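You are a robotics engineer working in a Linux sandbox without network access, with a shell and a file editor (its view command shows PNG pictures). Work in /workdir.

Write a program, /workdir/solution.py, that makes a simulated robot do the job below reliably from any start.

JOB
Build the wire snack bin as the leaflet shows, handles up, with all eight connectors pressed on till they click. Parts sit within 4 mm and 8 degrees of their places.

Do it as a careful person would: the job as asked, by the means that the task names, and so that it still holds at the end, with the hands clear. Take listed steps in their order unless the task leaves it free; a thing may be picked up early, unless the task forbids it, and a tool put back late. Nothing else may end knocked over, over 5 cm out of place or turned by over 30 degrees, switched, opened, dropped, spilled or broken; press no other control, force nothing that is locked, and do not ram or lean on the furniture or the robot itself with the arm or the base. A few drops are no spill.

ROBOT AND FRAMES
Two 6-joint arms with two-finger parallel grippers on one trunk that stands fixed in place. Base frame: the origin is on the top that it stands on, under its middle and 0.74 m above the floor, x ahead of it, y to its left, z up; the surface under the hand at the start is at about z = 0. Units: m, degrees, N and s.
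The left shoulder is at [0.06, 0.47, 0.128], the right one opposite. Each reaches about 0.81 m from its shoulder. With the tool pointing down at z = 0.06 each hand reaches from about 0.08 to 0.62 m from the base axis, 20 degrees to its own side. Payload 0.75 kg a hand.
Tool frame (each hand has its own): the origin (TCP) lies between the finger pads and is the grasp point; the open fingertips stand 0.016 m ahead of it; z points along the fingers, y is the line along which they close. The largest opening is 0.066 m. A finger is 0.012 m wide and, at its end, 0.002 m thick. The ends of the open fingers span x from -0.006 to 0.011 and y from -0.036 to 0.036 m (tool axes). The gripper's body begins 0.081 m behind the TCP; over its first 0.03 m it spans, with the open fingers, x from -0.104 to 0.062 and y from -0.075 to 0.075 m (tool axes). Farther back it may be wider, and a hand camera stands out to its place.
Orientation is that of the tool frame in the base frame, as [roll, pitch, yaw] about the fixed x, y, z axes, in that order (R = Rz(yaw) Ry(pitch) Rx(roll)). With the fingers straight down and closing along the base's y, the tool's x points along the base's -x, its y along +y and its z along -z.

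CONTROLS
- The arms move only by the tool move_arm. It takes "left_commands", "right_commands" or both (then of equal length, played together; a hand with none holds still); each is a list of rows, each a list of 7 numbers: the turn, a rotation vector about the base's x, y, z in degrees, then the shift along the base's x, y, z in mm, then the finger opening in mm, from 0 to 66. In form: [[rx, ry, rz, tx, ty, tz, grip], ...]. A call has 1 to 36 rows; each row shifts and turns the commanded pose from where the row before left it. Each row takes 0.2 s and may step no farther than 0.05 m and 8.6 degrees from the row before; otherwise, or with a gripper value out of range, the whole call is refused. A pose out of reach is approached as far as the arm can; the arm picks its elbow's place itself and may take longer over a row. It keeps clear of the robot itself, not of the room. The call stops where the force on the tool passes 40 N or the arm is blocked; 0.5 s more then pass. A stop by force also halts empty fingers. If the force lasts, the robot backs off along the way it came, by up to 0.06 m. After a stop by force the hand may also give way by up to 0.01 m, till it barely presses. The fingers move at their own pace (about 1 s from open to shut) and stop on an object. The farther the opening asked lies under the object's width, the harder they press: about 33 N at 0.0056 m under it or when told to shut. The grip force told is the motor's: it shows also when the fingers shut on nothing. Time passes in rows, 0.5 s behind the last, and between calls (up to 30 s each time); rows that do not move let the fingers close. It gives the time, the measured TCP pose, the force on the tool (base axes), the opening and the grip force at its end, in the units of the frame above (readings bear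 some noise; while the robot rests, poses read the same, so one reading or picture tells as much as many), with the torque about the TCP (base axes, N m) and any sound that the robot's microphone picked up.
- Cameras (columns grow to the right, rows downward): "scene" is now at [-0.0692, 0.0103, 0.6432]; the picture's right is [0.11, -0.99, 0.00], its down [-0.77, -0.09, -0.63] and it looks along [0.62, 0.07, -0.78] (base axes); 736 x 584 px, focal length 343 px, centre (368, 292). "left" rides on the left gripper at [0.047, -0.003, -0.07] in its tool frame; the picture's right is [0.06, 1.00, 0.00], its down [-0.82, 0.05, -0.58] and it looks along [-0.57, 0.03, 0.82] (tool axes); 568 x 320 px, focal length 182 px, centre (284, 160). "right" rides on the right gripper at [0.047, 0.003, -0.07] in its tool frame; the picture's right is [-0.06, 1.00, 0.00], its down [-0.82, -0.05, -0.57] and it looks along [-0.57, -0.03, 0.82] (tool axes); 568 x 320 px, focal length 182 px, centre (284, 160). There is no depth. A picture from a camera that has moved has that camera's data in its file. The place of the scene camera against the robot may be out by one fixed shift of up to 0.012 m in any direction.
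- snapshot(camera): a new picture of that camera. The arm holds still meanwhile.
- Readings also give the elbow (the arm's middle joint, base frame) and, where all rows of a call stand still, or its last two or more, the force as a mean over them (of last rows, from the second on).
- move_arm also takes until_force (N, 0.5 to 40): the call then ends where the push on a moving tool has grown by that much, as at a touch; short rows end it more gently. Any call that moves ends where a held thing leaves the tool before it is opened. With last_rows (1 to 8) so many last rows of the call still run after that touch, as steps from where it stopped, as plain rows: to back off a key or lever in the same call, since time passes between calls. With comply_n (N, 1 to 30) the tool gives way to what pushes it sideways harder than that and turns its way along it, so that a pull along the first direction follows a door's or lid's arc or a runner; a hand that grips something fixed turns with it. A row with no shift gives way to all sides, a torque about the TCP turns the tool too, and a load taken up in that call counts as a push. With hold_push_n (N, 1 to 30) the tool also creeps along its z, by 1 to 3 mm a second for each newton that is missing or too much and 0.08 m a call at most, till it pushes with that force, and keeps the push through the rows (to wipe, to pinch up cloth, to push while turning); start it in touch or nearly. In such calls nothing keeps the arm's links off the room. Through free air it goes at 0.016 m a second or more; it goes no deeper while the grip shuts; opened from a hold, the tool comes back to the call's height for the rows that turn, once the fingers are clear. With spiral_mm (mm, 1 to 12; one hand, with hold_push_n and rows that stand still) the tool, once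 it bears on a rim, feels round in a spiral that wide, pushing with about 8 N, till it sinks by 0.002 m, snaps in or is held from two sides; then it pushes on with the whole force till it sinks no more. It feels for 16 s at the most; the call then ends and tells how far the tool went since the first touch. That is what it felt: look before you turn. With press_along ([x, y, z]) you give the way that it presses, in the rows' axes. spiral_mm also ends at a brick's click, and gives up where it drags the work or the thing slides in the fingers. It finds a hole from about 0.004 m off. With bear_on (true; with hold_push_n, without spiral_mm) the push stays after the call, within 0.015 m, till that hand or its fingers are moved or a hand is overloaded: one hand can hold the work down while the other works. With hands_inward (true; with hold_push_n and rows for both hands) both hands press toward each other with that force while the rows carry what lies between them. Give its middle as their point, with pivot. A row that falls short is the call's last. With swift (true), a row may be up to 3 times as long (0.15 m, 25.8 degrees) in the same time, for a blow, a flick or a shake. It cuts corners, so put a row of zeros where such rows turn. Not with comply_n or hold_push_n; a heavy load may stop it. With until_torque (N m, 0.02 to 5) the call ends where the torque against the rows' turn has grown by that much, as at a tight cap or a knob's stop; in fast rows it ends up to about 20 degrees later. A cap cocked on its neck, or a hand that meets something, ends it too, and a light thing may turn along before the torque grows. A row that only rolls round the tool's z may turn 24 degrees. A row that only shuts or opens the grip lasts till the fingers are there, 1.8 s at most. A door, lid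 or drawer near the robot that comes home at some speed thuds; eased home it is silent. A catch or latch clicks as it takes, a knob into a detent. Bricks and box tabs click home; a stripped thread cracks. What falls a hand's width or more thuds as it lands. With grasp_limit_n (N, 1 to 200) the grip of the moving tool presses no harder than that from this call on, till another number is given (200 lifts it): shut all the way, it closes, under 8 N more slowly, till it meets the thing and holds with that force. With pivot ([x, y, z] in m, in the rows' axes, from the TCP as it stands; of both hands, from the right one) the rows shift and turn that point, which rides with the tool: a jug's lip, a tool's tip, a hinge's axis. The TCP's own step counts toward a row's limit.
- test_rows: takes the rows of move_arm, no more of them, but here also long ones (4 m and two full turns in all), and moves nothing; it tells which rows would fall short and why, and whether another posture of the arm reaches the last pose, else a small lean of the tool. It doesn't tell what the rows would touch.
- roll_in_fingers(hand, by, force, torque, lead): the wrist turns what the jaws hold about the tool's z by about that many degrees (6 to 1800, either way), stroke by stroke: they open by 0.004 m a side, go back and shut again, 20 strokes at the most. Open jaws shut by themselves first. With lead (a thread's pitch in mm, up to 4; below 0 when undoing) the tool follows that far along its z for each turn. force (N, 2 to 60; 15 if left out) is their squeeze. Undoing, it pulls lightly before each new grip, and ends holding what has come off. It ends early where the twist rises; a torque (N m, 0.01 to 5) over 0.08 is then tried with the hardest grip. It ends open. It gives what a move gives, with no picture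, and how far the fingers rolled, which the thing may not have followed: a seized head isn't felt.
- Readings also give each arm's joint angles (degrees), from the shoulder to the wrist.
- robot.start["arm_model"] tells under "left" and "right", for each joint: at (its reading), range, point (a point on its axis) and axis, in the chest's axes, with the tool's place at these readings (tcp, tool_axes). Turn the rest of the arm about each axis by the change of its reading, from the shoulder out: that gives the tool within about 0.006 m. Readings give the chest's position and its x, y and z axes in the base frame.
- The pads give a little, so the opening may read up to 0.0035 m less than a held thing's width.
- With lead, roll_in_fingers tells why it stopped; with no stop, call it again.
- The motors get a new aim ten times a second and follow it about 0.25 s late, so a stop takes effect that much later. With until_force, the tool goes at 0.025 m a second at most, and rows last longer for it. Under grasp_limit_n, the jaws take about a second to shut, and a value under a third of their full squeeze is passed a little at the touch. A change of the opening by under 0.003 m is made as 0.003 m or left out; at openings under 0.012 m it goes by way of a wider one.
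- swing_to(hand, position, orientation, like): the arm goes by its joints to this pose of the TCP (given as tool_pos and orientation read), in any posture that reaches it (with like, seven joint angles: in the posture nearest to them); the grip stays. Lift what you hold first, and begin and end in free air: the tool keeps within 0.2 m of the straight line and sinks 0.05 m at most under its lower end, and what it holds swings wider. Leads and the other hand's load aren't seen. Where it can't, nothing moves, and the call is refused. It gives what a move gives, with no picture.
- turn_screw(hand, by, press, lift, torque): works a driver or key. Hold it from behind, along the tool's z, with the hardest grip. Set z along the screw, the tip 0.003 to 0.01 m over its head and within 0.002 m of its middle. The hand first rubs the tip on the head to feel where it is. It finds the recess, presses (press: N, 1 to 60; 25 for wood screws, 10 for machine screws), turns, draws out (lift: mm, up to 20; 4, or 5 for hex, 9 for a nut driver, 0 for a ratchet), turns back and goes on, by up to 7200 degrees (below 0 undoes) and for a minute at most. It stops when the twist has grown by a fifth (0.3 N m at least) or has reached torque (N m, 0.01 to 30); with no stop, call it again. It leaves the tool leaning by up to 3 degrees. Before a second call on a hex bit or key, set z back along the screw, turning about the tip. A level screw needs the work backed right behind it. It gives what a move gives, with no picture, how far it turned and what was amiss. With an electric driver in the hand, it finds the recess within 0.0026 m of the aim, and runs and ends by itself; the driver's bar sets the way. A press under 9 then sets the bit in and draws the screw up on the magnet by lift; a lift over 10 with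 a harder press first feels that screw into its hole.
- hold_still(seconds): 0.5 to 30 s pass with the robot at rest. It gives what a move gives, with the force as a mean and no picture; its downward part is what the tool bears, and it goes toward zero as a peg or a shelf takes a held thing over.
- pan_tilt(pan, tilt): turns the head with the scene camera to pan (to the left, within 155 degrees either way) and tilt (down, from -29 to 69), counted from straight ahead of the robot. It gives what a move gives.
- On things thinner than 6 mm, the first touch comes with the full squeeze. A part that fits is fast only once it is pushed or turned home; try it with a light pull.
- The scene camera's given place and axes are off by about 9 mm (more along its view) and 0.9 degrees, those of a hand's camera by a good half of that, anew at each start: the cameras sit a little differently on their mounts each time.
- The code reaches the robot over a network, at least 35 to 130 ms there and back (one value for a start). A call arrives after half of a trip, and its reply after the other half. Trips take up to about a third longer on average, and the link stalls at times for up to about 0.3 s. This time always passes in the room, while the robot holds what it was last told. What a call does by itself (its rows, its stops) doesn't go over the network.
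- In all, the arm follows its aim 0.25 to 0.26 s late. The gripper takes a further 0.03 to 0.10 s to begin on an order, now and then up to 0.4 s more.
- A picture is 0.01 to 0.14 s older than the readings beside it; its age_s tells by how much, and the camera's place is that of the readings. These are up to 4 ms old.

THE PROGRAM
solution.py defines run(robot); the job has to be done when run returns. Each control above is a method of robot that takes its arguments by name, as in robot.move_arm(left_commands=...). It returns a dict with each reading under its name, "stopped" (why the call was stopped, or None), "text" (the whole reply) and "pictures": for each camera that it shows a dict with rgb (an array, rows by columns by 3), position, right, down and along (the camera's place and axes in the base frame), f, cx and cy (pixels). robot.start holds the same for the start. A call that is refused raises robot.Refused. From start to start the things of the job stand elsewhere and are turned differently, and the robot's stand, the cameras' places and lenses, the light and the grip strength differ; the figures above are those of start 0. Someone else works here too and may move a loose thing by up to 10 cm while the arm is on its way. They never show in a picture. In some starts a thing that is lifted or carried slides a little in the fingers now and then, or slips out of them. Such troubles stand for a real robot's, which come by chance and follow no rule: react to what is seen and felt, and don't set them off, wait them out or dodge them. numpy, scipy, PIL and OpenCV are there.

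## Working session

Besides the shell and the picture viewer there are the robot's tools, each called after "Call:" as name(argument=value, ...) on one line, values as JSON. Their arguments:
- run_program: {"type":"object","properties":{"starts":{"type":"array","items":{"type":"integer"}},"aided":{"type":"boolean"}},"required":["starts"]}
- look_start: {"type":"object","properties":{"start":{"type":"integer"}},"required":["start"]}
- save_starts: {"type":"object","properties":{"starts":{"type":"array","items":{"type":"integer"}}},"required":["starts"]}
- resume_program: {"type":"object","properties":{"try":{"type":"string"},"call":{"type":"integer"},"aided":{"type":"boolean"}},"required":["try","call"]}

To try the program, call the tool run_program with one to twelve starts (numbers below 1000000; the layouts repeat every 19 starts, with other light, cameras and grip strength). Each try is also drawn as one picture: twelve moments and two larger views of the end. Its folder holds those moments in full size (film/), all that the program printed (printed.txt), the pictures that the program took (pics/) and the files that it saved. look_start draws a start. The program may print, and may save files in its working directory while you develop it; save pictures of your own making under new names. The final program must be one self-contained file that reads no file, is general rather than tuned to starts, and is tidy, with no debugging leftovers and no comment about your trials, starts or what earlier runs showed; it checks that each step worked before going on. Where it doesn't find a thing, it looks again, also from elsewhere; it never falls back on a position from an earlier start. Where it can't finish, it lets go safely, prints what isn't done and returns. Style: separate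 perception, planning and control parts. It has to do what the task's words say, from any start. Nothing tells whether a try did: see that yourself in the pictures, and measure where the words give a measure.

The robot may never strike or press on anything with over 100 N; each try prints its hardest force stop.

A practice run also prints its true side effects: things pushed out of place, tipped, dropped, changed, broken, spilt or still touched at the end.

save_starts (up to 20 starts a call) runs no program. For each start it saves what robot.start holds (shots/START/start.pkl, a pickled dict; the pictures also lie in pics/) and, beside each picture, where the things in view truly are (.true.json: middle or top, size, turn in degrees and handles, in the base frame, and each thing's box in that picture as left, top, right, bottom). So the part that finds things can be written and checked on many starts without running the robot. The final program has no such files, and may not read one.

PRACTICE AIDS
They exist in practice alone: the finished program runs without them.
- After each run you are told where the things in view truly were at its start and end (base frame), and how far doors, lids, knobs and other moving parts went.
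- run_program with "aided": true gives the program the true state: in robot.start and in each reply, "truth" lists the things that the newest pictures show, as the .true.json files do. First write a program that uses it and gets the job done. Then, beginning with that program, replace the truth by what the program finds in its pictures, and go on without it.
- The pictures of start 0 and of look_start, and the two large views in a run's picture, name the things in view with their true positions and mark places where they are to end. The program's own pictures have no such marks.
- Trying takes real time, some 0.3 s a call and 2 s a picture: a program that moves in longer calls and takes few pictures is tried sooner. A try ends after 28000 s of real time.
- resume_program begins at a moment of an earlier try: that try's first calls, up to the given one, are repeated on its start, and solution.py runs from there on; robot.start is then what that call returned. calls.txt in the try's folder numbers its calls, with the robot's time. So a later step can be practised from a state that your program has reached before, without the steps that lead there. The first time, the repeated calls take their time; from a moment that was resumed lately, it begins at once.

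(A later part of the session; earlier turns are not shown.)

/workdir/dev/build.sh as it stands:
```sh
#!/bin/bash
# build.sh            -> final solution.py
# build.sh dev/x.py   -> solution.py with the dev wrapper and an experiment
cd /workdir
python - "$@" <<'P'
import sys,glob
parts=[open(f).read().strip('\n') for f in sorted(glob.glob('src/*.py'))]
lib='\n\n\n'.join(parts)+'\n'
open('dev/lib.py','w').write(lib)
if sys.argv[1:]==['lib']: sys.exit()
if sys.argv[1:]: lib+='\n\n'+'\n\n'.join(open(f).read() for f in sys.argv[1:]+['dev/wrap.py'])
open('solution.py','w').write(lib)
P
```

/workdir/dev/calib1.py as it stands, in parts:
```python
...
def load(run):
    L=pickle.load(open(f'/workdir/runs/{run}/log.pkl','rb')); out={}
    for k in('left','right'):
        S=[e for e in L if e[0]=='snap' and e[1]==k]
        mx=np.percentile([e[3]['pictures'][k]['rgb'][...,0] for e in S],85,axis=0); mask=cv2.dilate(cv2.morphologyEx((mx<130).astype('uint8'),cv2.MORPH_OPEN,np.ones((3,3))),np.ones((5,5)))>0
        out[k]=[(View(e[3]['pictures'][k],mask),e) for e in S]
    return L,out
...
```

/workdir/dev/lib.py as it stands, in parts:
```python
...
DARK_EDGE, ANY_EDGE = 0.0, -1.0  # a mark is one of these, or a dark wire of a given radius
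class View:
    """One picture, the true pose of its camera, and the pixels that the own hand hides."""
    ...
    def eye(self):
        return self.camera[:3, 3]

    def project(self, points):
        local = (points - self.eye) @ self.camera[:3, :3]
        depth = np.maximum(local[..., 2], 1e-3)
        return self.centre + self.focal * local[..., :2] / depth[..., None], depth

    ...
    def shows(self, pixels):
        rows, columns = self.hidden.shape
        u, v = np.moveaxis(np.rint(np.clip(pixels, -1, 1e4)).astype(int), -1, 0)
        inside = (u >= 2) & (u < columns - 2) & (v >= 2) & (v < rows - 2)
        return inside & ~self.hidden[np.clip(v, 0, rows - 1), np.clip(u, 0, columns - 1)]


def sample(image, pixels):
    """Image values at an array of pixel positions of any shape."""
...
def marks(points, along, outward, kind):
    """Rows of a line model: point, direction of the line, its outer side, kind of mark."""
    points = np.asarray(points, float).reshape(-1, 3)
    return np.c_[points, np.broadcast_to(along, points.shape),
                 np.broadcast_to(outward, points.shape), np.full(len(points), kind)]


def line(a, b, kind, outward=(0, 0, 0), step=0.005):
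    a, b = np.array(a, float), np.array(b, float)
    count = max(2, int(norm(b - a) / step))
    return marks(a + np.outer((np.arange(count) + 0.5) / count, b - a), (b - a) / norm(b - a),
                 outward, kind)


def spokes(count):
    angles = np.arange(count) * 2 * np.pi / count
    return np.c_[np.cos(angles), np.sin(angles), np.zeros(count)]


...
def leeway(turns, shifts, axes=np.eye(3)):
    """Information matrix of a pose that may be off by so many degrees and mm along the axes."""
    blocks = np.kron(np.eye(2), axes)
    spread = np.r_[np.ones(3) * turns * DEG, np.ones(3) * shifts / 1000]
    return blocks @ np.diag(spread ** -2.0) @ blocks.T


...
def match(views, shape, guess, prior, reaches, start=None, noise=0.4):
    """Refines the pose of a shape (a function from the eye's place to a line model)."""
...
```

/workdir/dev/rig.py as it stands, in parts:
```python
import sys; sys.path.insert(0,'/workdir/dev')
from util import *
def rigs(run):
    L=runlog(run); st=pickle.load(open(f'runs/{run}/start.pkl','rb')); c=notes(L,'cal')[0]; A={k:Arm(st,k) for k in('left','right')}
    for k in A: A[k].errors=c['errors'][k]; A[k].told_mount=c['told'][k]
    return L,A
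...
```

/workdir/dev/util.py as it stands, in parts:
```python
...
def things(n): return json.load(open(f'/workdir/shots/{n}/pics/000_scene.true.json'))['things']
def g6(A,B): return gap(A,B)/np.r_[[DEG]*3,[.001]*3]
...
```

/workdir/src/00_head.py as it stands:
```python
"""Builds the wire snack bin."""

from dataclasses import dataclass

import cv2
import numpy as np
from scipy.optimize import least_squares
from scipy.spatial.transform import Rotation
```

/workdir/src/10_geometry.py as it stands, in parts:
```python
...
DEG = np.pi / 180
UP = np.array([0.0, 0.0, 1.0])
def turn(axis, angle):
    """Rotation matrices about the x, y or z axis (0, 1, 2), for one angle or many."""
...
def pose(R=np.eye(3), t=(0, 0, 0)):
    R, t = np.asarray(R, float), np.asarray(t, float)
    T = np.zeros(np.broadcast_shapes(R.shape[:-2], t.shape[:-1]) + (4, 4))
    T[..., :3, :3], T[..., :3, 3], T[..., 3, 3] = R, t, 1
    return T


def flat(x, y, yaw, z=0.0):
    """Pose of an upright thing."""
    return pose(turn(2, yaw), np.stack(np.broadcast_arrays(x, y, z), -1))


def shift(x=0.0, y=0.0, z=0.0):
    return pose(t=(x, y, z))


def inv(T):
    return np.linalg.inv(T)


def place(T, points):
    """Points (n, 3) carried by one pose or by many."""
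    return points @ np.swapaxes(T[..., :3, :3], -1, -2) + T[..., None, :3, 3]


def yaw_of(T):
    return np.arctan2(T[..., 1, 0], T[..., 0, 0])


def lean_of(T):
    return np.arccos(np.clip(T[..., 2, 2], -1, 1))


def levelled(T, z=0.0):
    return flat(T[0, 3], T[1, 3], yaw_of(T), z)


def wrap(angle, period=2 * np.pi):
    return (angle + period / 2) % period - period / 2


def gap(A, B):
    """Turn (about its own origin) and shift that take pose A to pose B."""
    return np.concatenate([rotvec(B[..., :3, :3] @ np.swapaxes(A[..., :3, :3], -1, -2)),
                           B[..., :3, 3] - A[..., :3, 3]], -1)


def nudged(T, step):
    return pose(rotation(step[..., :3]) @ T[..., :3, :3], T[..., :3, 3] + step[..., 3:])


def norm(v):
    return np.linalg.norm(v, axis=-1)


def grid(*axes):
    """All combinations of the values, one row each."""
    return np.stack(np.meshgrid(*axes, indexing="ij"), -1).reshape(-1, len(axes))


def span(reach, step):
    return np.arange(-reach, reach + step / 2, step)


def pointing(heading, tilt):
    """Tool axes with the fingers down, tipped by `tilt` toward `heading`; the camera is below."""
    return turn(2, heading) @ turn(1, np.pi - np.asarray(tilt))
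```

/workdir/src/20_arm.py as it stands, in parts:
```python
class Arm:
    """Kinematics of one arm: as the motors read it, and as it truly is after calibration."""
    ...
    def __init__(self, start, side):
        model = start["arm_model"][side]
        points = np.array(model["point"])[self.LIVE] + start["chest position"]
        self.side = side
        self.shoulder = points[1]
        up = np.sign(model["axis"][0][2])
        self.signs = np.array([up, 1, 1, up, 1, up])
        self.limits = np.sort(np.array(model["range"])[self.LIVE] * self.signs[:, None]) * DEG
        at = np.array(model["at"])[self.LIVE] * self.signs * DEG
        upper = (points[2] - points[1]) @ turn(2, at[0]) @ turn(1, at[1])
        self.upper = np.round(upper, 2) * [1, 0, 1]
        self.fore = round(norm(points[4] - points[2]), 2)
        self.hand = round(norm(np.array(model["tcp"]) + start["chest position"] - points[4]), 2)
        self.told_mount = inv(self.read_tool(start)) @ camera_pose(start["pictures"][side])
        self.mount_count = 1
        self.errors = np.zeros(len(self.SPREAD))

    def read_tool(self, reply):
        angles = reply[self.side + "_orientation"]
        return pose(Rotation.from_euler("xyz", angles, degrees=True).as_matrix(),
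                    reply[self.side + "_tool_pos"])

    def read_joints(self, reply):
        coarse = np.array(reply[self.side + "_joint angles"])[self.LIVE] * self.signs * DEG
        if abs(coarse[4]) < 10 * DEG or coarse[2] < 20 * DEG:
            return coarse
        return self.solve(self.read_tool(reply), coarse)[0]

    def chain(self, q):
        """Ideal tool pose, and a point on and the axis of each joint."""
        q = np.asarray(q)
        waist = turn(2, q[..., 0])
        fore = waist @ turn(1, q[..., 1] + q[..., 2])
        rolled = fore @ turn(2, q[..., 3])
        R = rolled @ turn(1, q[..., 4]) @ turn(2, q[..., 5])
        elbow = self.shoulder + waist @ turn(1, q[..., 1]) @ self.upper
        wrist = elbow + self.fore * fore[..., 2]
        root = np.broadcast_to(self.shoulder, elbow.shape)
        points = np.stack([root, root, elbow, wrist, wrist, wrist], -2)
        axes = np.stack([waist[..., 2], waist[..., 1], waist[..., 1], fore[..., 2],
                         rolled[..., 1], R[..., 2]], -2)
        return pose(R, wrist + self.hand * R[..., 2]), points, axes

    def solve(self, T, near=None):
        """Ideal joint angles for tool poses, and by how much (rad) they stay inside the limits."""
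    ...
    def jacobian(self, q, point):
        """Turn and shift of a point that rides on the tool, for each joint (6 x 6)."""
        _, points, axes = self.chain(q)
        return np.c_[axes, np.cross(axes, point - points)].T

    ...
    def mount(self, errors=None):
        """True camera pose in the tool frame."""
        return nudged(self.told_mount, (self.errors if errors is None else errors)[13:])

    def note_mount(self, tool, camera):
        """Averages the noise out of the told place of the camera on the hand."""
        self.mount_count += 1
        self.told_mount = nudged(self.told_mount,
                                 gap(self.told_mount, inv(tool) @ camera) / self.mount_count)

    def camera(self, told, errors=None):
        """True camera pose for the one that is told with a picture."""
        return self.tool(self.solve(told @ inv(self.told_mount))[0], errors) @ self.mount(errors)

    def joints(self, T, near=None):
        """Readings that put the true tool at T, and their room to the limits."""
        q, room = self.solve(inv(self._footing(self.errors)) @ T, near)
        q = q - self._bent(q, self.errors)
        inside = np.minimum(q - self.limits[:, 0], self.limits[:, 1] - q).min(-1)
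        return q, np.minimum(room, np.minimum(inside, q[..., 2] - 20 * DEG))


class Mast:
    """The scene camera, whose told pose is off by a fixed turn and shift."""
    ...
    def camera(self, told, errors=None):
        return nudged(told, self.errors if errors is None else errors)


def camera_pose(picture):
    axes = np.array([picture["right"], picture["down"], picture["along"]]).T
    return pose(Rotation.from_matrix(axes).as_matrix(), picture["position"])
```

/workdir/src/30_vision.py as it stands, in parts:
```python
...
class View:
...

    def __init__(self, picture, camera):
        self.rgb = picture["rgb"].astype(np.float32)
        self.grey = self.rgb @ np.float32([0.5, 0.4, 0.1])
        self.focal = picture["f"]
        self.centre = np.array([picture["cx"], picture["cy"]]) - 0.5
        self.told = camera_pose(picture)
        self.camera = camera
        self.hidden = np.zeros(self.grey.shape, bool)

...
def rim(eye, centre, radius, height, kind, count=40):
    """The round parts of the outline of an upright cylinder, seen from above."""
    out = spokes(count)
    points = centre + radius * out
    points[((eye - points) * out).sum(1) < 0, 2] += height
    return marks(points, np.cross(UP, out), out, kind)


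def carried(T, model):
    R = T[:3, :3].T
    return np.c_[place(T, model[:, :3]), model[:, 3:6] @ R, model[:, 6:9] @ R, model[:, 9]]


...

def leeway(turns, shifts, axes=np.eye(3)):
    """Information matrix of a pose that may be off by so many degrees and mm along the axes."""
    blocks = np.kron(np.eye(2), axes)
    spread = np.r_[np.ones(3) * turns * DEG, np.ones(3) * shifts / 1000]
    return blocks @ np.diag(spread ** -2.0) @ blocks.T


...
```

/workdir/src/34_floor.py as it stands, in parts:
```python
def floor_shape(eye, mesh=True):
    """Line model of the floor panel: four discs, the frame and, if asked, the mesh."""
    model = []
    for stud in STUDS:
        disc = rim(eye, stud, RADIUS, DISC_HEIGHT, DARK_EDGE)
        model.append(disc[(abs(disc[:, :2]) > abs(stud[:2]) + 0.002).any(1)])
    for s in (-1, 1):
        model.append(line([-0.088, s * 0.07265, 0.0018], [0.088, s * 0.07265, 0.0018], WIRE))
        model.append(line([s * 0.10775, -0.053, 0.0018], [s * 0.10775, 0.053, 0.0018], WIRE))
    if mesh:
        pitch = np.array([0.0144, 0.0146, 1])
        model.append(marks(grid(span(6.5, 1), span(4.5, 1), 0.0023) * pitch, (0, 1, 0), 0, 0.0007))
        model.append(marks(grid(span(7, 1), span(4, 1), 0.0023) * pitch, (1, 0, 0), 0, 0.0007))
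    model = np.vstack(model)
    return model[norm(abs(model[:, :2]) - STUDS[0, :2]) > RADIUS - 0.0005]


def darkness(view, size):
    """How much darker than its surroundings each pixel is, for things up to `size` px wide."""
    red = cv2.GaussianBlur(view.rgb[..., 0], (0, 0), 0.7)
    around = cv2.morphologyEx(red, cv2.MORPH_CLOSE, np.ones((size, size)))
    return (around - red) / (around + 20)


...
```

View /tmp/a.png

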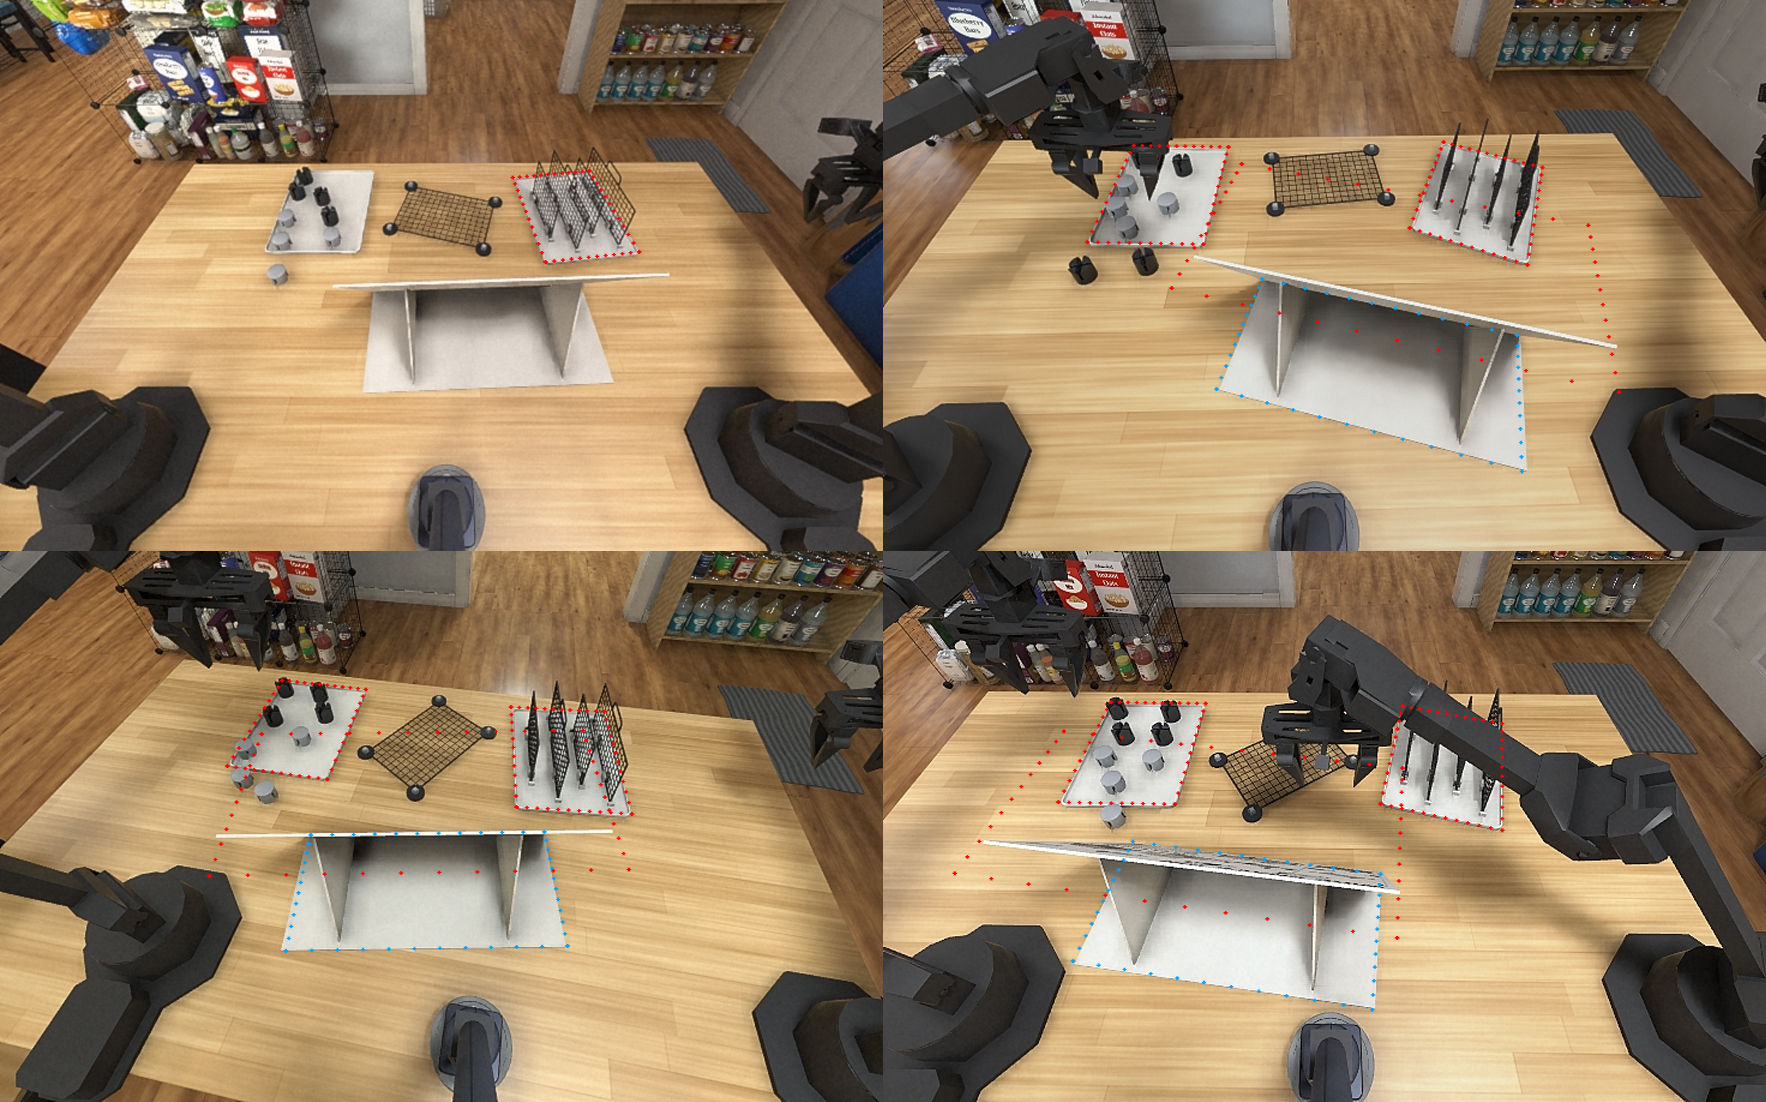

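View /tmp/b.png

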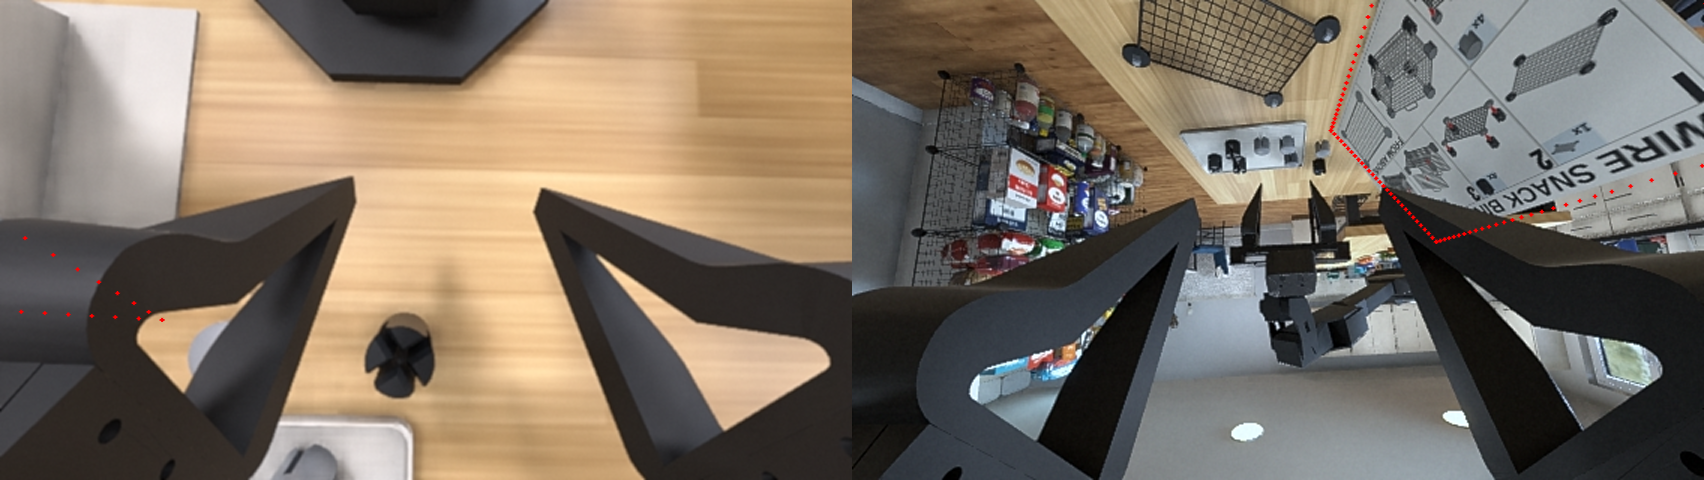

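```bash
cd /workdir; cat > src/25_parts.py <<'E'
# ---------------------------------------------------------------------------
# The kit and the hand (each part's frame lies in the middle of its underside)
# ---------------------------------------------------------------------------

STUDS = np.array([[0.11, 0.075, 0], [-0.11, 0.075, 0], [-0.11, -0.075, 0], [0.11, -0.075, 0]])
RADIUS = 0.018  # of the connectors and of the discs under the studs
DISC_HEIGHT = 0.004
STUD_HEIGHT = 0.016
WIRE = 0.002  # radius of the panels' frames
TRAY = (0.27, 0.21, 0.011)
TRAY_FLOOR = 0.004
LEAFLET = (0.193, 0.42, 0.265)  # its board rises from the +x edge of its plate and leans back
LEAFLET_LEAN = 30 * DEG


@dataclass(frozen=True)
class Kind:
    name: str
    length: float
    height: float
    slots: tuple = ()  # of a connector: the heights between which their sides run straight
    handle: float = 0.0  # of a panel: how far it rises above the top edge


FOOT = Kind("foot connector", 2 * RADIUS, 0.035, slots=(0.015, 0.028))
TOP = Kind("top connector", 2 * RADIUS, 0.030, slots=(0.009, 0.021))
LONG = Kind("long panel", 0.214, 0.115, handle=0.023)
SHORT = Kind("short panel", 0.144, 0.115)


@dataclass(eq=False)
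class Part:
    kind: Kind
    pose: np.ndarray


WIDEST = 0.066
# Balls (x, y, z, radius) in the tool frame; a finger's y counts outward from its pad.
FINGER_BALLS = np.array([
    [-1, 1, 14, 2], [6, 1, 14, 2], [-3, 4, 4, 4], [8, 4, 4, 4], [-5, 7, -8, 7], [10, 7, -8, 7],
    [-7, 12, -24, 11], [13, 12, -24, 11], [-10, 15, -44, 14], [20, 15, -44, 14],
    [-6, 14, -64, 14], [16, 14, -64, 14]]) / 1000
BODY_BALLS = np.array(
    [[x, y, -88, 17] for x in (-6, 16) for y in (-62, -31, 0, 31, 62)]
    + [[52, 0, -82, 14], [-82, -8, -116, 26], [-82, 8, -116, 26], [-45, 0, -122, 22],
       [0, 0, -120, 36], [0, 0, -160, 40], [0, 0, -200, 45]]) / 1000


def both_fingers(rows, opening):
    """Rows (x, y, z, ...) of one finger, set at this opening and mirrored for the other."""
    one = np.array(rows, float)
    one[:, 1] += opening / 2
    other = one.copy()
    other[:, 1] *= -1
    return one, other
E
cat > src/32_fingers.py <<'E'
# The inner and the upper edge of a finger as its camera sees them, and what else it covers.
FINGER_EDGES = np.array([[-1.4, 0.0, 16], [-21.8, 5.6, -40], [8.2, 1.6, 16], [13.8, 13.8, -12]]) / 1000
FINGER_COVER = np.array([[8.2, 0, 16], [-1.4, 0, 16], [-34, 9, -72], [16.2, 19, -24],
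                         [26, 5, -42], [26, 30, -42], [30, 30, -62], [30, 6, -62]]) / 1000


def match_fingers(view, mount, opening):
    """The tool frame in a hand camera's picture, for a rough pose of the camera on the hand."""
    model = []
    for side, (a, b, c, d) in zip((1, -1), both_fingers(FINGER_EDGES, opening)):
        model += [line(a, b, DARK_EDGE, (-1, -side, 0), 0.003),
                  line(c, d, DARK_EDGE, (1, side, 0), 0.002)]
    view = copy(view)
    view.camera, view.hidden = mount, np.zeros_like(view.hidden)
    return match([view], lambda eye: np.vstack(model), np.eye(4), leeway(1, 6),
                 (30, 20, 12, 6, 3, 2))


def hide_fingers(view, tool, opening):
    cover = np.zeros(view.hidden.shape, np.uint8)
    for points in both_fingers(FINGER_COVER, opening):
        pixels = np.clip(view.project(place(tool, points))[0], -3000, 3000).astype(np.int32)
        cv2.fillConvexPoly(cover, cv2.convexHull(pixels), 1)
    view.hidden = cv2.dilate(cover, np.ones((7, 7))) > 0
E
cat > src/33_plan.py <<'E'
class PlanView:
    """A picture laid on a level plane, to seek flat patterns in; its rows run along x."""

    def __init__(self, view, centre, reach, half, z, cell):
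        self.steps = span(round(half / cell) * cell, cell)
        steps = span(reach + half, cell)
        self.points = grid(centre[0] + steps, centre[1] + steps, z).reshape(len(steps), -1, 3)
        pixels, depth = view.project(self.points)
        self.seen = view.shows(pixels) & (depth > 0.01)
        self.rgb = sample(view.rgb, pixels) * self.seen[..., None]

    def seek(self, image, pattern, yaws):
        """Where the pattern (inner and outer weights at local points) fits best at each yaw."""
        size, found = len(self.steps), []
        for yaw in yaws:
            local = grid(self.steps, self.steps) @ turn(2, yaw)[:2, :2]
            inner, outer = pattern(local.reshape(size, size, 2))
            weights = inner / inner.sum() - 1.3 * outer / outer.sum()
            score = cv2.matchTemplate(np.float32(image), np.float32(weights), cv2.TM_CCORR)
            i, j = np.unravel_index(score.argmax(), score.shape)
            found.append((score[i, j], *self.points[i + size // 2, j + size // 2, :2], yaw))
        return [flat(*row[1:]) for row in sorted(found, reverse=True)]


LYING_FLAT = leeway([0.2, 0.2, 5], [15, 15, 1])


def find_rectangle(view, size, centre, reach, yaws, sides=4):
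    """A pale tray or plate on the wood; with three sides, the one toward +x may be hidden."""
    half = np.array(size[:2]) / 2
    plan = PlanView(view, centre, reach, norm(half) + 0.03, size[2], 0.005)
    blue = plan.rgb[..., 2] / (plan.rgb[..., 0] + 1)
    wood = np.percentile(blue[plan.seen], 30)
    pale = np.clip((blue - wood) / (0.9 - wood) * 2 - 1, -1, 1) * (plan.rgb[..., 0] > 70)

    def pattern(local):
        out = (abs(local) - half).max(-1)
        counts = (local[..., 0] < 0.5 * half[0]) | (sides == 4)
        return 1.0 * ((out < 0) & (out > -0.025) & counts), 1.0 * ((out > 0) & (out < 0.025) & counts)

    corners = np.c_[half * [[1, 1], [-1, 1], [-1, -1], [1, -1]], np.full(4, size[2])]
    model = np.vstack([line(corners[i], corners[(i + 1) % 4], ANY_EDGE, step=0.01)
                       for i in range(sides)])
    found = match([view], lambda eye: model, plan.seek(pale, pattern, yaws)[0], LYING_FLAT, (4, 3, 2))
    return levelled(found.pose) if found.share > 0.35 else None
E
python - <<'E'
s=open('/workdir/src/34_floor.py').read()
s=s[:s.index('def darkness')]+'''def floor_pattern(local):
    to_disc = norm(abs(local) - STUDS[0, :2]) - RADIUS
    to_frame = (abs(local) - STUDS[0, :2]).max(-1)
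    outside = np.minimum(to_disc, to_frame)
    return (1.0 * (to_disc < 0) + (abs(to_frame + 0.002) < 0.003) + 0.1 * (to_frame < 0),
            1.0 * ((outside > 0.003) & (outside < 0.012)))


def seek_floor(view, centre, reach, yaws):
    """Rough poses of the floor panel within `reach` of a point, the likeliest first."""
    plan = PlanView(view, centre, reach, 0.165, 0.002, 0.003)
    red = plan.rgb[..., 0]
    around = cv2.morphologyEx(red, cv2.MORPH_CLOSE, np.ones((19, 19)))
    dark = np.minimum((around - red) / (around + 20), 0.5) * plan.seen
    return plan.seek(cv2.GaussianBlur(dark, (0, 0), 0.8), floor_pattern, yaws)


def floor_outline(eye):
    return floor_shape(eye, mesh=False)


def match_floor(view, guesses, prior):
    """The floor panel's pose in a hand camera's picture, or None where no guess leads to it."""
    best = None
    for guess in guesses:
        for reaches in (4, 3, 2), (12, 8, 5, 3, 2):
            outline = match([view], floor_outline, guess, prior, reaches)
            found = match([view], floor_shape, guess, prior, (2, 1.5), outline.pose)
            if outline.count > 50 and outline.share > 0.7 and found.share > 0.7:
                best = found if best is None or found.count > best.count else best
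    return best
'''
open('/workdir/src/34_floor.py','w').write(s)
s=open('/workdir/src/00_head.py').read()
s=s.replace("from dataclasses","from copy import copy\nfrom dataclasses").replace("import least_squares","import least_squares, nnls")
open('/workdir/src/00_head.py','w').write(s)
E
cat > src/36_connectors.py <<'E'
def connector_shape(kind, slots=True):
    """Line model of a connector: its outline and the mouths of its slots."""
    edge = DARK_EDGE if kind is FOOT else ANY_EDGE

    def shape(eye):
        out = spokes(48)
        facing = out @ eye > RADIUS
        notched = abs(out[:, :2]).min(1) < 0.3 * slots
        low = facing & ~(notched & (kind is TOP))
        high = (kind is TOP) | (~facing & ~notched)
        model = [marks(RADIUS * out[rows] + z * UP, np.cross(UP, out[rows]), out[rows], edge)
                 for rows, z in ((low, 0), (high, kind.height))]
        away = norm(eye[:2])
        if away > 1.5 * RADIUS:
            bearing = np.arctan2(eye[1], eye[0])
            for angle in bearing + np.array([-1, 1]) * np.arccos(RADIUS / away):
                side = turn(2, angle)[:, 0]
                model.append(line(RADIUS * side + 0.004 * UP,
                                  RADIUS * side + (kind.height - 0.004) * UP, edge, side, 0.004))
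        for side in spokes(4) if slots else ():
            sight = eye - RADIUS * side - np.mean(kind.slots) * UP
            square_on = sight @ side / norm(sight[:2])
            if square_on > 0.4 and sight @ side > 0.15 * norm(sight):
                a, b = (RADIUS * side + z * UP for z in kind.slots)
                model.append(line(a, b, 0.0023 * square_on, step=0.0015))
        return np.vstack(model)

    return shape


def slot_yaw(views, kind, T):
    """The turn about its axis, within 45 degrees, that lays a connector's slots on dark bars."""
    out = spokes(180)
    points = place(T, (RADIUS * out[:, None] + np.linspace(*kind.slots, 6)[:, None] * UP))
    total, weights = np.zeros(45), np.zeros(45)
    for view in views:
        pixels, depth = view.project(points)
        sight = view.eye - points[:, 3]
        facing = (sight * (out @ T[:3, :3].T)).sum(1) / norm(sight)
        grey = np.log(sample(view.grey, pixels) + 5)
        core = sum(np.roll(grey, k, 0) for k in range(-2, 3)) / 5
        sides = np.minimum(np.roll(core, 7, 0), np.roll(core, -7, 0))
        usable = view.shows(pixels).all(1) & (facing > 0.03)
        weight = (facing * (usable & np.roll(usable, 7) & np.roll(usable, -7))
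                  / depth[:, 3]).reshape(4, 45)
        total += (weight * np.median(sides - core, 1).reshape(4, 45)).sum(0)
        weights += weight.sum(0)
    bar = total / (weights + 0.3 * weights.max() + 1e-9)
    return wrap(2 * DEG * bar.argmax(), np.pi / 2), bar.max()


def seek_connectors(views, centre, reach):
    """Places where all pictures that show them have the outline of an upright connector."""
    steps = span(reach, 0.003)
    spots = grid(centre[0] + steps, centre[1] + steps, 0.003).astype(np.float32)
    total, seen = np.zeros(len(spots)), np.zeros(len(spots))
    for view in views:
        image = cv2.GaussianBlur(np.log(view.rgb + 20), (0, 0), 1.0)
        slopes = [cv2.Sobel(image, cv2.CV_32F, *order) / 8 for order in ((1, 0), (0, 1))]
        rows = np.flatnonzero(view.shows(view.project(spots + 0.016 * UP)[0]))
        score = np.zeros(len(rows))
        for out in spokes(20):
            points = spots[rows] + RADIUS * out
            points[:, 2] += 0.031 * ((view.eye - points) @ out < 0)
            pixels = view.project(points)[0]
            along = view.project(points + 0.001 * np.cross(UP, out))[0] - pixels
            along /= norm(along)[:, None] + 1e-9
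            du, dv = (sample(slope, pixels) for slope in slopes)
            across = norm(du * along[:, 1:] - dv * along[:, :1])
            lengthwise = norm(du * along[:, :1] + dv * along[:, 1:])
            score += np.tanh((across - lengthwise) / 0.06) * view.shows(pixels) / 20
        total[rows] += score
        seen[rows] += 1
    score, found = total / (seen + 0.3), []
    while score.max() > 0.25 and len(found) < 16:
        found.append(spots[score.argmax()])
        score[norm(spots - found[-1]) < 1.6 * RADIUS] = 0
    return [flat(x, y, 0, z) for x, y, z in found]


def connector_kind(views, T):
    """A foot is black and a top connector grey, against what lies around it."""
    ratios = []
    for view in views:
        top, around = (view.project(place(T, spokes(16) * radius + z * UP))[0]
                       for radius, z in ((0.011, 0.03), (0.035, 0)))
        if view.shows(top).all():
            ratios.append(np.median(sample(view.grey, top))
                          / np.percentile(sample(view.grey, around), 80))
    return FOOT if ratios and min(ratios) < 0.36 else TOP


def match_connector(views, kind, guess, prior, reaches=(5, 3, 2), slots=True):
    """A connector's pose, or None; with `slots`, its yaw as well."""
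    found = match(views, connector_shape(kind, False), guess, prior, reaches)
    if slots:
        yaw, contrast = slot_yaw(views, kind, found.pose)
        if contrast < 0.15:
            return None
        spin = flat(0, 0, yaw)
        found = match(views, connector_shape(kind), guess @ spin, prior, (2, 2), found.pose @ spin)
    return found if found.count > 15 and found.share > 0.5 else None
E
dev/build.sh lib; cat > /tmp/t.py <<'E'
import sys; sys.path.insert(0,'/workdir/dev')
from rig import *
for n in range(19):
    st=pickle.load(open(f'shots/{n}/start.pkl','rb')); p=st['pictures']['scene']; v=View(p,camera_pose(p)); t0=time.time()
    tr=[t for t in things(n) if 'floor' in t['name']][0]; T=flat(*tr['centre'][:2],tr['yaw']*DEG)
    G=seek_floor(v,(.52,.07),.24,np.arange(0,180,4)*DEG); m=match([v],floor_outline,G[0],leeway(.3,10),(4,3,2,2))
    v.camera=shift(*(T[:3,3]-m.pose[:3,3]))@v.camera; o=[]
    for name,a in(('wire bin leaflet',((*LEAFLET[:2],0.002),(.2,0),.22,span(40,4)*DEG,3)),('connector tray',(TRAY,(.55,.38),.18,span(88,4)*DEG)),('panel tray',(TRAY,(.52,-.22),.18,span(88,4)*DEG))):
        F=find_rectangle(v,*a); t=[t for t in things(n) if t['name']==name]
        o.append(None if F is None else np.round(np.r_[(F[:2,3]-t[0]['centre'][:2])*1000,wrap(yaw_of(F)/DEG-t[0]['yaw']+90,180)]) if t else ('?',F[:2,3]))
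    fm=[]
    for k in('left','right'):
        A=Arm(st,k); p=st['pictures'][k]; f=match_fingers(View(p,camera_pose(p)),A.mount(),.066); fm.append((round(float(f.share),2),np.round(g6(np.eye(4),f.pose),1)))
    print(n,*o,*fm,round(time.time()-t0,1))
E
python /tmp/t.py
```

```text
0 [-2. -3.  0.] [-4.  1.  1.] [-2. -1. -1.] (0.91, array([ 0.3, -0. ,  0.3,  9.9, -0.6, -4.6])) (0.97, array([-0.3, -0. , -0. , -1.9,  2.7,  2.7])) 0.4
1 [-2.  3. -0.] [ 2. -1. -1.] [-7.  1. -1.] (0.88, array([-0.2, -0.1,  0.8, -6.4, -1.8,  5.6])) (0.91, array([-0.4, -0.3,  0. ,  1. , -4. , -6.1])) 0.4
2 [-2. -6.  1.] [-7.  1.  1.] [4. 3. 2.] (1.0, array([ 0.1,  0.2,  0.5,  2.8,  3.9, -5.1])) (0.85, array([-0.2, -0.3, -0.3, -6.6,  4.6,  5.3])) 0.3
3 [-1.  0. -0.] ('?', array([0.56, 0.43])) [-2.  3.  0.] (0.88, array([ 0.2,  0. ,  1. ,  0.4, -5.3, -1.5])) (0.9, array([-0.1,  0.1, -0.5, -3.7, -1.7,  5. ])) 0.3
4 ('?', array([ 0.25, -0.07])) ('?', array([0.57, 0.29])) [-5.  0. -0.] (0.97, array([ 0.2, -0.1,  0.2, -2.1,  1. , -2.3])) (0.99, array([ 0.1, -0.2, -0.3, -1.9, -1.3,  0.7])) 0.3
5 [-0.  4. -1.] [ 1. -0. -1.] None (0.91, array([  0.5,   0.1,  -0.3,   6. ,  -5.3, -12.7])) (0.91, array([ 0.6, -0.2, -0.4, -3.5, -1.6,  4.2])) 0.3
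6 ('?', array([0.17, 0.01])) [-8. -1.  1.] [5. 0. 1.] (0.99, array([ -0.4,  -0.2,  -0.4,   4.5,   3.2, -12.4])) (0.99, array([-0.2, -0.8, -0. ,  0. , -2.6,  0.1])) 0.3
7 [-2.  4. -0.] [ 2. -0. -1.] [-5. -0. -1.] (0.93, array([-0.3, -0.3, -0.6, -9.6, -0.3,  6.3])) (1.0, array([-0.5, -0.2, -0.1,  4.5, -5.9, -2.1])) 0.3
8 [-2. -7.  2.] [-8. -1.  1.] [ 5. -0.  1.] (0.96, array([ 0.2, -0.2,  0.3,  1.3,  7.9,  3.2])) (1.0, array([-0.2,  0.2, -0.2, -1.9,  3.9,  2.2])) 0.3
9 [-1. -1.  0.] [-3. -0.  0.] [-3. -1. -0.] (0.94, array([ 0.4, -0.1,  0.3, -5.4,  2.5,  8.9])) (0.66, array([-0.8, -0.2, -2.7, -2. ,  4.8, -5.6])) 0.4
10 [-1. -4.  0.] [-3.  0.  0.] [2. 0. 1.] (0.94, array([ 0.4, -0.6,  0.2, -4.7, -2.7,  2.2])) (0.99, array([-0.5, -0.1, -0.1, -0.6,  6.1, -1.5])) 0.4
11 [-2.  2. -1.] [ 2. -0. -1.] [-6. -0. -0.] (0.93, array([ 0.3, -0.3,  0.2,  0.2,  4.2, -0.3])) (0.99, array([-0.1, -0.1, -0.2, -7.6, -0.8,  5.2])) 0.3
12 [-0.  2.  0.] [-1. -0. -0.] [-1. -1. -0.] (0.94, array([ 0.5, -0.2, -0.2,  3.9,  1.5, -0.6])) (0.97, array([-0.5,  0. ,  0.2, -0.9, -0.5,  2.6])) 0.3
13 [-2.  1. -0.] [ 0. -0. -0.] [-4.  1.  0.] (0.97, array([ 0.8, -0.1,  0.5,  1.1,  1.7, -0.2])) (0.69, array([-0.1, -0.5,  0.3,  6. ,  1.7, -5. ])) 0.4
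14 [-1. -0.  0.] [-2. -0.  0.] [-3. -0. -1.] (0.96, array([ 0.5, -0.5,  0. ,  5. , -0.3, -7.2])) (1.0, array([-0.2,  0.1, -0.4, -6. , -2.7,  5.6])) 0.4
15 [-1. -2.  1.] [-4. -1.  1.] [0. 0. 0.] (0.91, array([ 0.4, -0. ,  0.2, -0.2, -0.9, -5.1])) (0.87, array([ 0. , -0.1, -0.1,  2.4, -4.9, -5.3])) 0.4
16 [-2.  1. -1.] [ 2.  1. -1.] [-7. -0. -1.] (0.97, array([ 0.1, -0.6, -0.2,  4. ,  3.2, -4. ])) (1.0, array([-0.1,  0. , -0.6,  6.5, -2.9, -4.2])) 0.4
17 [ 1. -2.  0.] [-7. -1.  0.] [ 2. -1.  0.] (0.94, array([ 0.1, -0.2,  0.1, -2. ,  2.5, -3.2])) (0.38, array([ 1.6,  4. , -1.7,  5.1, -0.6,  4.1])) 0.4
18 [ 0. -1.  1.] [-4. -1.  1.] [1. 1. 0.] (0.94, array([  0.5,   0.2,   0.3,   6.3,  -2.6, -10.9])) (0.81, array([-0.4, -0.4, -0.2, -3.4, -3.1, -1.3])) 0.4
```

```bash
cd /workdir; python - <<'E'
s=open('src/20_arm.py').read()
a=s.index('    def read_joints'); b=s.index('    def chain')
s=s[:a]+'''    def read_joints(self, reply):
        """The rounded joint readings, refined by the reading of the tool's pose."""
        q = np.array(reply[self.side + "_joint angles"])[self.LIVE] * self.signs * DEG
        T = self.chain(q)[0]
        slope = self.jacobian(q, T[:3, 3])
        weighed = slope.T @ leeway(0.06, 0.2)
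        return q + np.linalg.solve(weighed @ slope + np.eye(6) / (0.03 * DEG) ** 2,
                                   weighed @ gap(T, self.read_tool(reply)))

'''+s[b:]
open('src/20_arm.py','w').write(s)
s=open('src/30_vision.py').read()
a=s.index('def leeway'); b=s.index('@dataclass')
lw=s[a:b]; open('src/30_vision.py','w').write(s[:a]+s[b:])
s=open('src/10_geometry.py').read()
open('src/10_geometry.py','w').write(s.replace('def pointing',lw+'def pointing'))
s=open('src/34_floor.py').read()
s=s.replace('''def floor_shape(eye, mesh=True):
    """Line model of the floor panel: four discs, the frame and, if asked, the mesh."""
    model = []
    for stud in STUDS:
        disc = rim(eye, stud, RADIUS, DISC_HEIGHT, DARK_EDGE)
        model.append(disc[(abs(disc[:, :2]) > abs(stud[:2]) + 0.002).any(1)])
''','''def floor_shape(eye, feet=(), mesh=True):
    """Line model of the floor panel: discs (some with feet on), frame and, if asked, mesh."""
    model = []
    for corner, stud in enumerate(STUDS):
        disc = rim(eye, stud, RADIUS, DISC_HEIGHT, DARK_EDGE)
        outer = (abs(disc[:, :2]) > abs(stud[:2]) + 0.002).any(1)
        model.append(disc[outer & ((disc[:, 2] == 0) | (corner not in feet))])
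''').replace('''    return model[norm(abs(model[:, :2]) - STUDS[0, :2]) > RADIUS - 0.0005]
''','''    model = model[norm(abs(model[:, :2]) - STUDS[0, :2]) > RADIUS - 0.0005]
    for corner in feet:
        model = model[~behind(eye, model[:, :3], STUDS[corner], DISC_HEIGHT + FOOT.height)]
    return model


def behind(eye, points, centre, height):
    """Which low points a connector standing at `centre` hides from an eye above."""
    run = (eye - points)[:, :2] * (height / max(eye[2], height))
    along = np.clip(((centre - points)[:, :2] * run).sum(1) / (run ** 2).sum(1), 0, 1)
    return (along > 0) & (norm((points - centre)[:, :2] + along[:, None] * run) < RADIUS + 0.001)
''').replace('''def floor_outline(eye):
    return floor_shape(eye, mesh=False)


def match_floor(view, guesses, prior):''','''def match_floor(view, guesses, prior, feet=()):''').replace("match([view], floor_outline, guess","match([view], partial(floor_shape, feet=feet, mesh=False), guess").replace("found = match([view], floor_shape, guess, prior, (2, 1.5), outline.pose)","found = match([view], partial(floor_shape, feet=feet), guess, prior, (2, 1.5),\n                          outline.pose)")
open('src/34_floor.py','w').write(s)
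s=open('src/00_head.py').read()
open('src/00_head.py','w').write(s.replace("from dataclasses import dataclass\n","from dataclasses import dataclass\nfrom functools import partial\nfrom itertools import product\n"))
E
cat > src/40_calibration.py <<'E'
class Calibration:
    """Fits the errors of the arms and cameras to all sightings of the floor panel and fingers."""

    UNMODELLED = np.linalg.inv(leeway(0.07, 0.3))
    AT_ODDS = 50  # a rise in the squared misfit that noise does not explain

    def __init__(self, rigs):
        self.rigs = rigs
        self.stands = np.zeros((0, 3))  # x, y and yaw of each place where the panel has lain
        self.sightings = []
        self.fingers = {}
        self.cost = 0.0

    def _weight(self, found):
        return np.linalg.cholesky(np.linalg.inv(np.linalg.inv(found.information)
                                                + self.UNMODELLED)).T

    def add_fingers(self, name, mount, found):
        self.fingers[name] = inv(mount) @ found.pose, self._weight(found)
        self._accept(*self._fit(self.sightings, self.stands))

    def add_floor(self, name, view, found, moved):
        """Takes in a sighting and gives the panel's pose, or None if the sighting cannot be true."""
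        elsewhere = np.vstack([self.stands, [*found.pose[:2, 3], yaw_of(found.pose)]])
        for stands in [elsewhere] if moved or not self.sightings else [self.stands, elsewhere]:
            sightings = self.sightings + [(name, view.told, inv(view.camera) @ found.pose,
                                           self._weight(found), len(stands) - 1)]
            values, cost = self._fit(sightings, stands)
            if cost < self.cost + self.AT_ODDS:
                self.sightings = sightings
                self._accept(values, cost)
                return flat(*self.stands[-1])
        return None

    def _split(self, values):
        *errors, stands = np.split(values, np.cumsum([len(r.SPREAD) for r in self.rigs.values()]))
        return dict(zip(self.rigs, errors)), stands.reshape(-1, 3)

    def _accept(self, values, cost):
        errors, self.stands = self._split(values)
        self.cost = cost
        for name, rig in self.rigs.items():
            rig.errors = errors[name]

    def _fit(self, sightings, stands):
        stacks = {name: [np.array(column) for column in zip(*(s[1:] for s in sightings
                                                              if s[0] == name))]
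                  for name in self.rigs if any(s[0] == name for s in sightings)}
        spread = np.concatenate([rig.SPREAD for rig in self.rigs.values()])

        def misses(values):
            errors, places = self._split(values)
            parts = [values[:len(spread)] / spread]
            for name, (told, seen, weight, stand) in stacks.items():
                floors = self.rigs[name].camera(told, errors[name]) @ seen
                parts.append((weight @ gap(flat(*places[stand].T), floors)[..., None]).ravel())
            for name, (seen, weight) in self.fingers.items():
                parts.append(weight @ gap(np.eye(4), self.rigs[name].mount(errors[name]) @ seen))
            return np.concatenate(parts)

        values = np.concatenate([rig.errors for rig in self.rigs.values()] + [stands.ravel()])
        for _ in range(3):
            miss = misses(values)
            slope = np.array([misses(values + step) - miss for step in 1e-6 * np.eye(len(values))])
            step = np.linalg.lstsq(slope.T / 1e-6, -miss, rcond=None)[0]
            values = values + step
            if abs(step).max() < 0.003:
                break
        return values, (misses(values) ** 2).sum()
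E
cat > src/50_planning.py <<'E'
# ---------------------------------------------------------------------------
# Planning
# ---------------------------------------------------------------------------

PARKED = np.array([0, -10, 85, 0, 100, 0]) * DEG


def block(T, size, rounding=0.0):
    """An obstacle standing on the pose T: a box whose upright edges may be rounded."""
    return T @ shift(z=size[2] / 2), np.array(size) / 2 - [rounding, rounding, 0], rounding


def part_blocks(kind, T):
    if kind.slots:
        return [block(T, (kind.length, kind.length, kind.height), RADIUS)]
    handle = [block(T, (0.07, 2 * WIRE, kind.height + kind.handle))] if kind.handle else []
    return [block(T, (kind.length, 2 * WIRE, kind.height))] + handle


def part_balls(kind, T):
    if kind.slots:
        points, radius = np.array([[0, 0, kind.height / 2]]), RADIUS + 0.004
    else:
        along = np.linspace(-0.5, 0.5, 9) * (kind.length - 0.012)
        points, radius = grid(along, 0, np.linspace(0.006, kind.height - 0.006, 5)), 0.007
    return np.c_[place(T, points), np.full(len(points), radius)]


def hand_balls(opening, load=None):
    """The hand, and the part that it holds (posed in the tool frame), as balls."""
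    rows = [*both_fingers(FINGER_BALLS, opening), BODY_BALLS + [0, 0, 0, 0.003]]
    return np.vstack(rows + ([part_balls(load.kind, load.pose)] if load else []))


def arm_balls(arm, q, hand):
    """Centres (for each posture) and radii of the balls of a hand and of its arm."""
    root, elbow, wrist = np.moveaxis(arm.chain(q)[1][..., 1:4, :], -2, 0)
    links = [elbow + share * (wrist - elbow) for share in (0, 0.2, 0.4, 0.6, 0.8)]
    links += [root + share * (elbow - root) for share in (0.4, 0.7)]
    return (np.concatenate([place(arm.tool(q), hand[:, :3]), np.stack(links, -2)], -2),
            np.r_[hand[:, 3], np.full(len(links), 0.045)])


@dataclass
class Obstacles:
    blocks: list
    balls: tuple = (np.zeros((0, 3)), np.zeros(0))  # of the other arm
    table: bool = True

    def clearance(self, centres, radii):
        """For each set of balls, how far the nearest is from any obstacle (up to 6 cm)."""
        least = np.minimum(centres[..., 2] - radii if self.table else np.inf,
                           np.full(centres.shape[:-1], 0.06))
        radii = np.broadcast_to(radii, least.shape)
        for T, half, rounding in self.blocks:
            near = norm(centres - T[:3, 3]) - radii < norm(half) + rounding + 0.06
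            out = abs((centres[near] - T[:3, 3]) @ T[:3, :3]) - half
            beside = norm(np.maximum(out[:, :2], 0)) + np.minimum(out[:, :2].max(1), 0) - rounding
            distance = (np.hypot(np.maximum(beside, 0), np.maximum(out[:, 2], 0))
                        + np.minimum(np.maximum(beside, out[:, 2]), 0))
            least[near] = np.minimum(least[near], distance - radii[near])
        if len(self.balls[1]):
            apart = cdist(centres.reshape(-1, 3), self.balls[0]) - self.balls[1]
            least = np.minimum(least, apart.min(1).reshape(least.shape) - radii)
        return least.min(-1)


class Room:
    """What is known of the table. Built parts are posed in the frame of the floor panel."""

    def __init__(self):
        self.floor = self.leaflet = self.tray = self.rack = None
        self.rack_known = False
        self.loose = []
        self.built = {}

    def fitted(self, kind):
        return [seat[1] for seat in self.built if seat[0] is kind]

    def fixtures(self):
        board = self.leaflet @ pose(turn(1, -LEAFLET_LEAN), (LEAFLET[0] / 2, 0, 0))
        return [block(board @ shift(x=-0.06), (0.12, LEAFLET[1], LEAFLET[2] / np.cos(LEAFLET_LEAN))),
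                block(self.leaflet, (*LEAFLET[:2], 0.01)), block(self.tray, (*TRAY[:2], 0.008)),
                block(self.rack, (*TRAY[:2], 0.022 if self.rack_known else 0.145))]

    def around_bin(self, skip=()):
        return self.fixtures() + [b for part in self.loose if part not in skip
                                  for b in part_blocks(part.kind, part.pose)]

    def bin(self, floor, skip=()):
        blocks = [block(floor, (*2 * (STUDS[0, :2] + RADIUS), DISC_HEIGHT), RADIUS)]
        blocks += [block(floor @ shift(*stud), (0.01, 0.01, STUD_HEIGHT)) for stud in STUDS]
        return blocks + [b for part in self.built.values() if part not in skip
                         for b in part_blocks(part.kind, floor @ part.pose)]

    def blocks(self, skip=()):
        return self.around_bin(skip) + self.bin(self.floor, skip)


def strain(arm, poses, hand, obstacles, least=0.002, roomy=0.012):
    """Joint angles for tool poses, and a cost that grows near obstacles and joint limits."""
    q, room = arm.joints(poses)
    cost = np.full(room.shape, np.inf)
    reached = room > 3 * DEG
    if reached.any():
        clear = obstacles.clearance(*arm_balls(arm, q[reached], hand))
        cost[reached] = np.where(clear < least, np.inf,
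                                 3 * np.clip(1 - clear / roomy, 0, 1) ** 2
                                 + 3 * np.clip(1 - room[reached] / (25 * DEG), 0, 1) ** 2)
    return q, cost


def route(arm, start, goal, hand, obstacles, margin=0.02):
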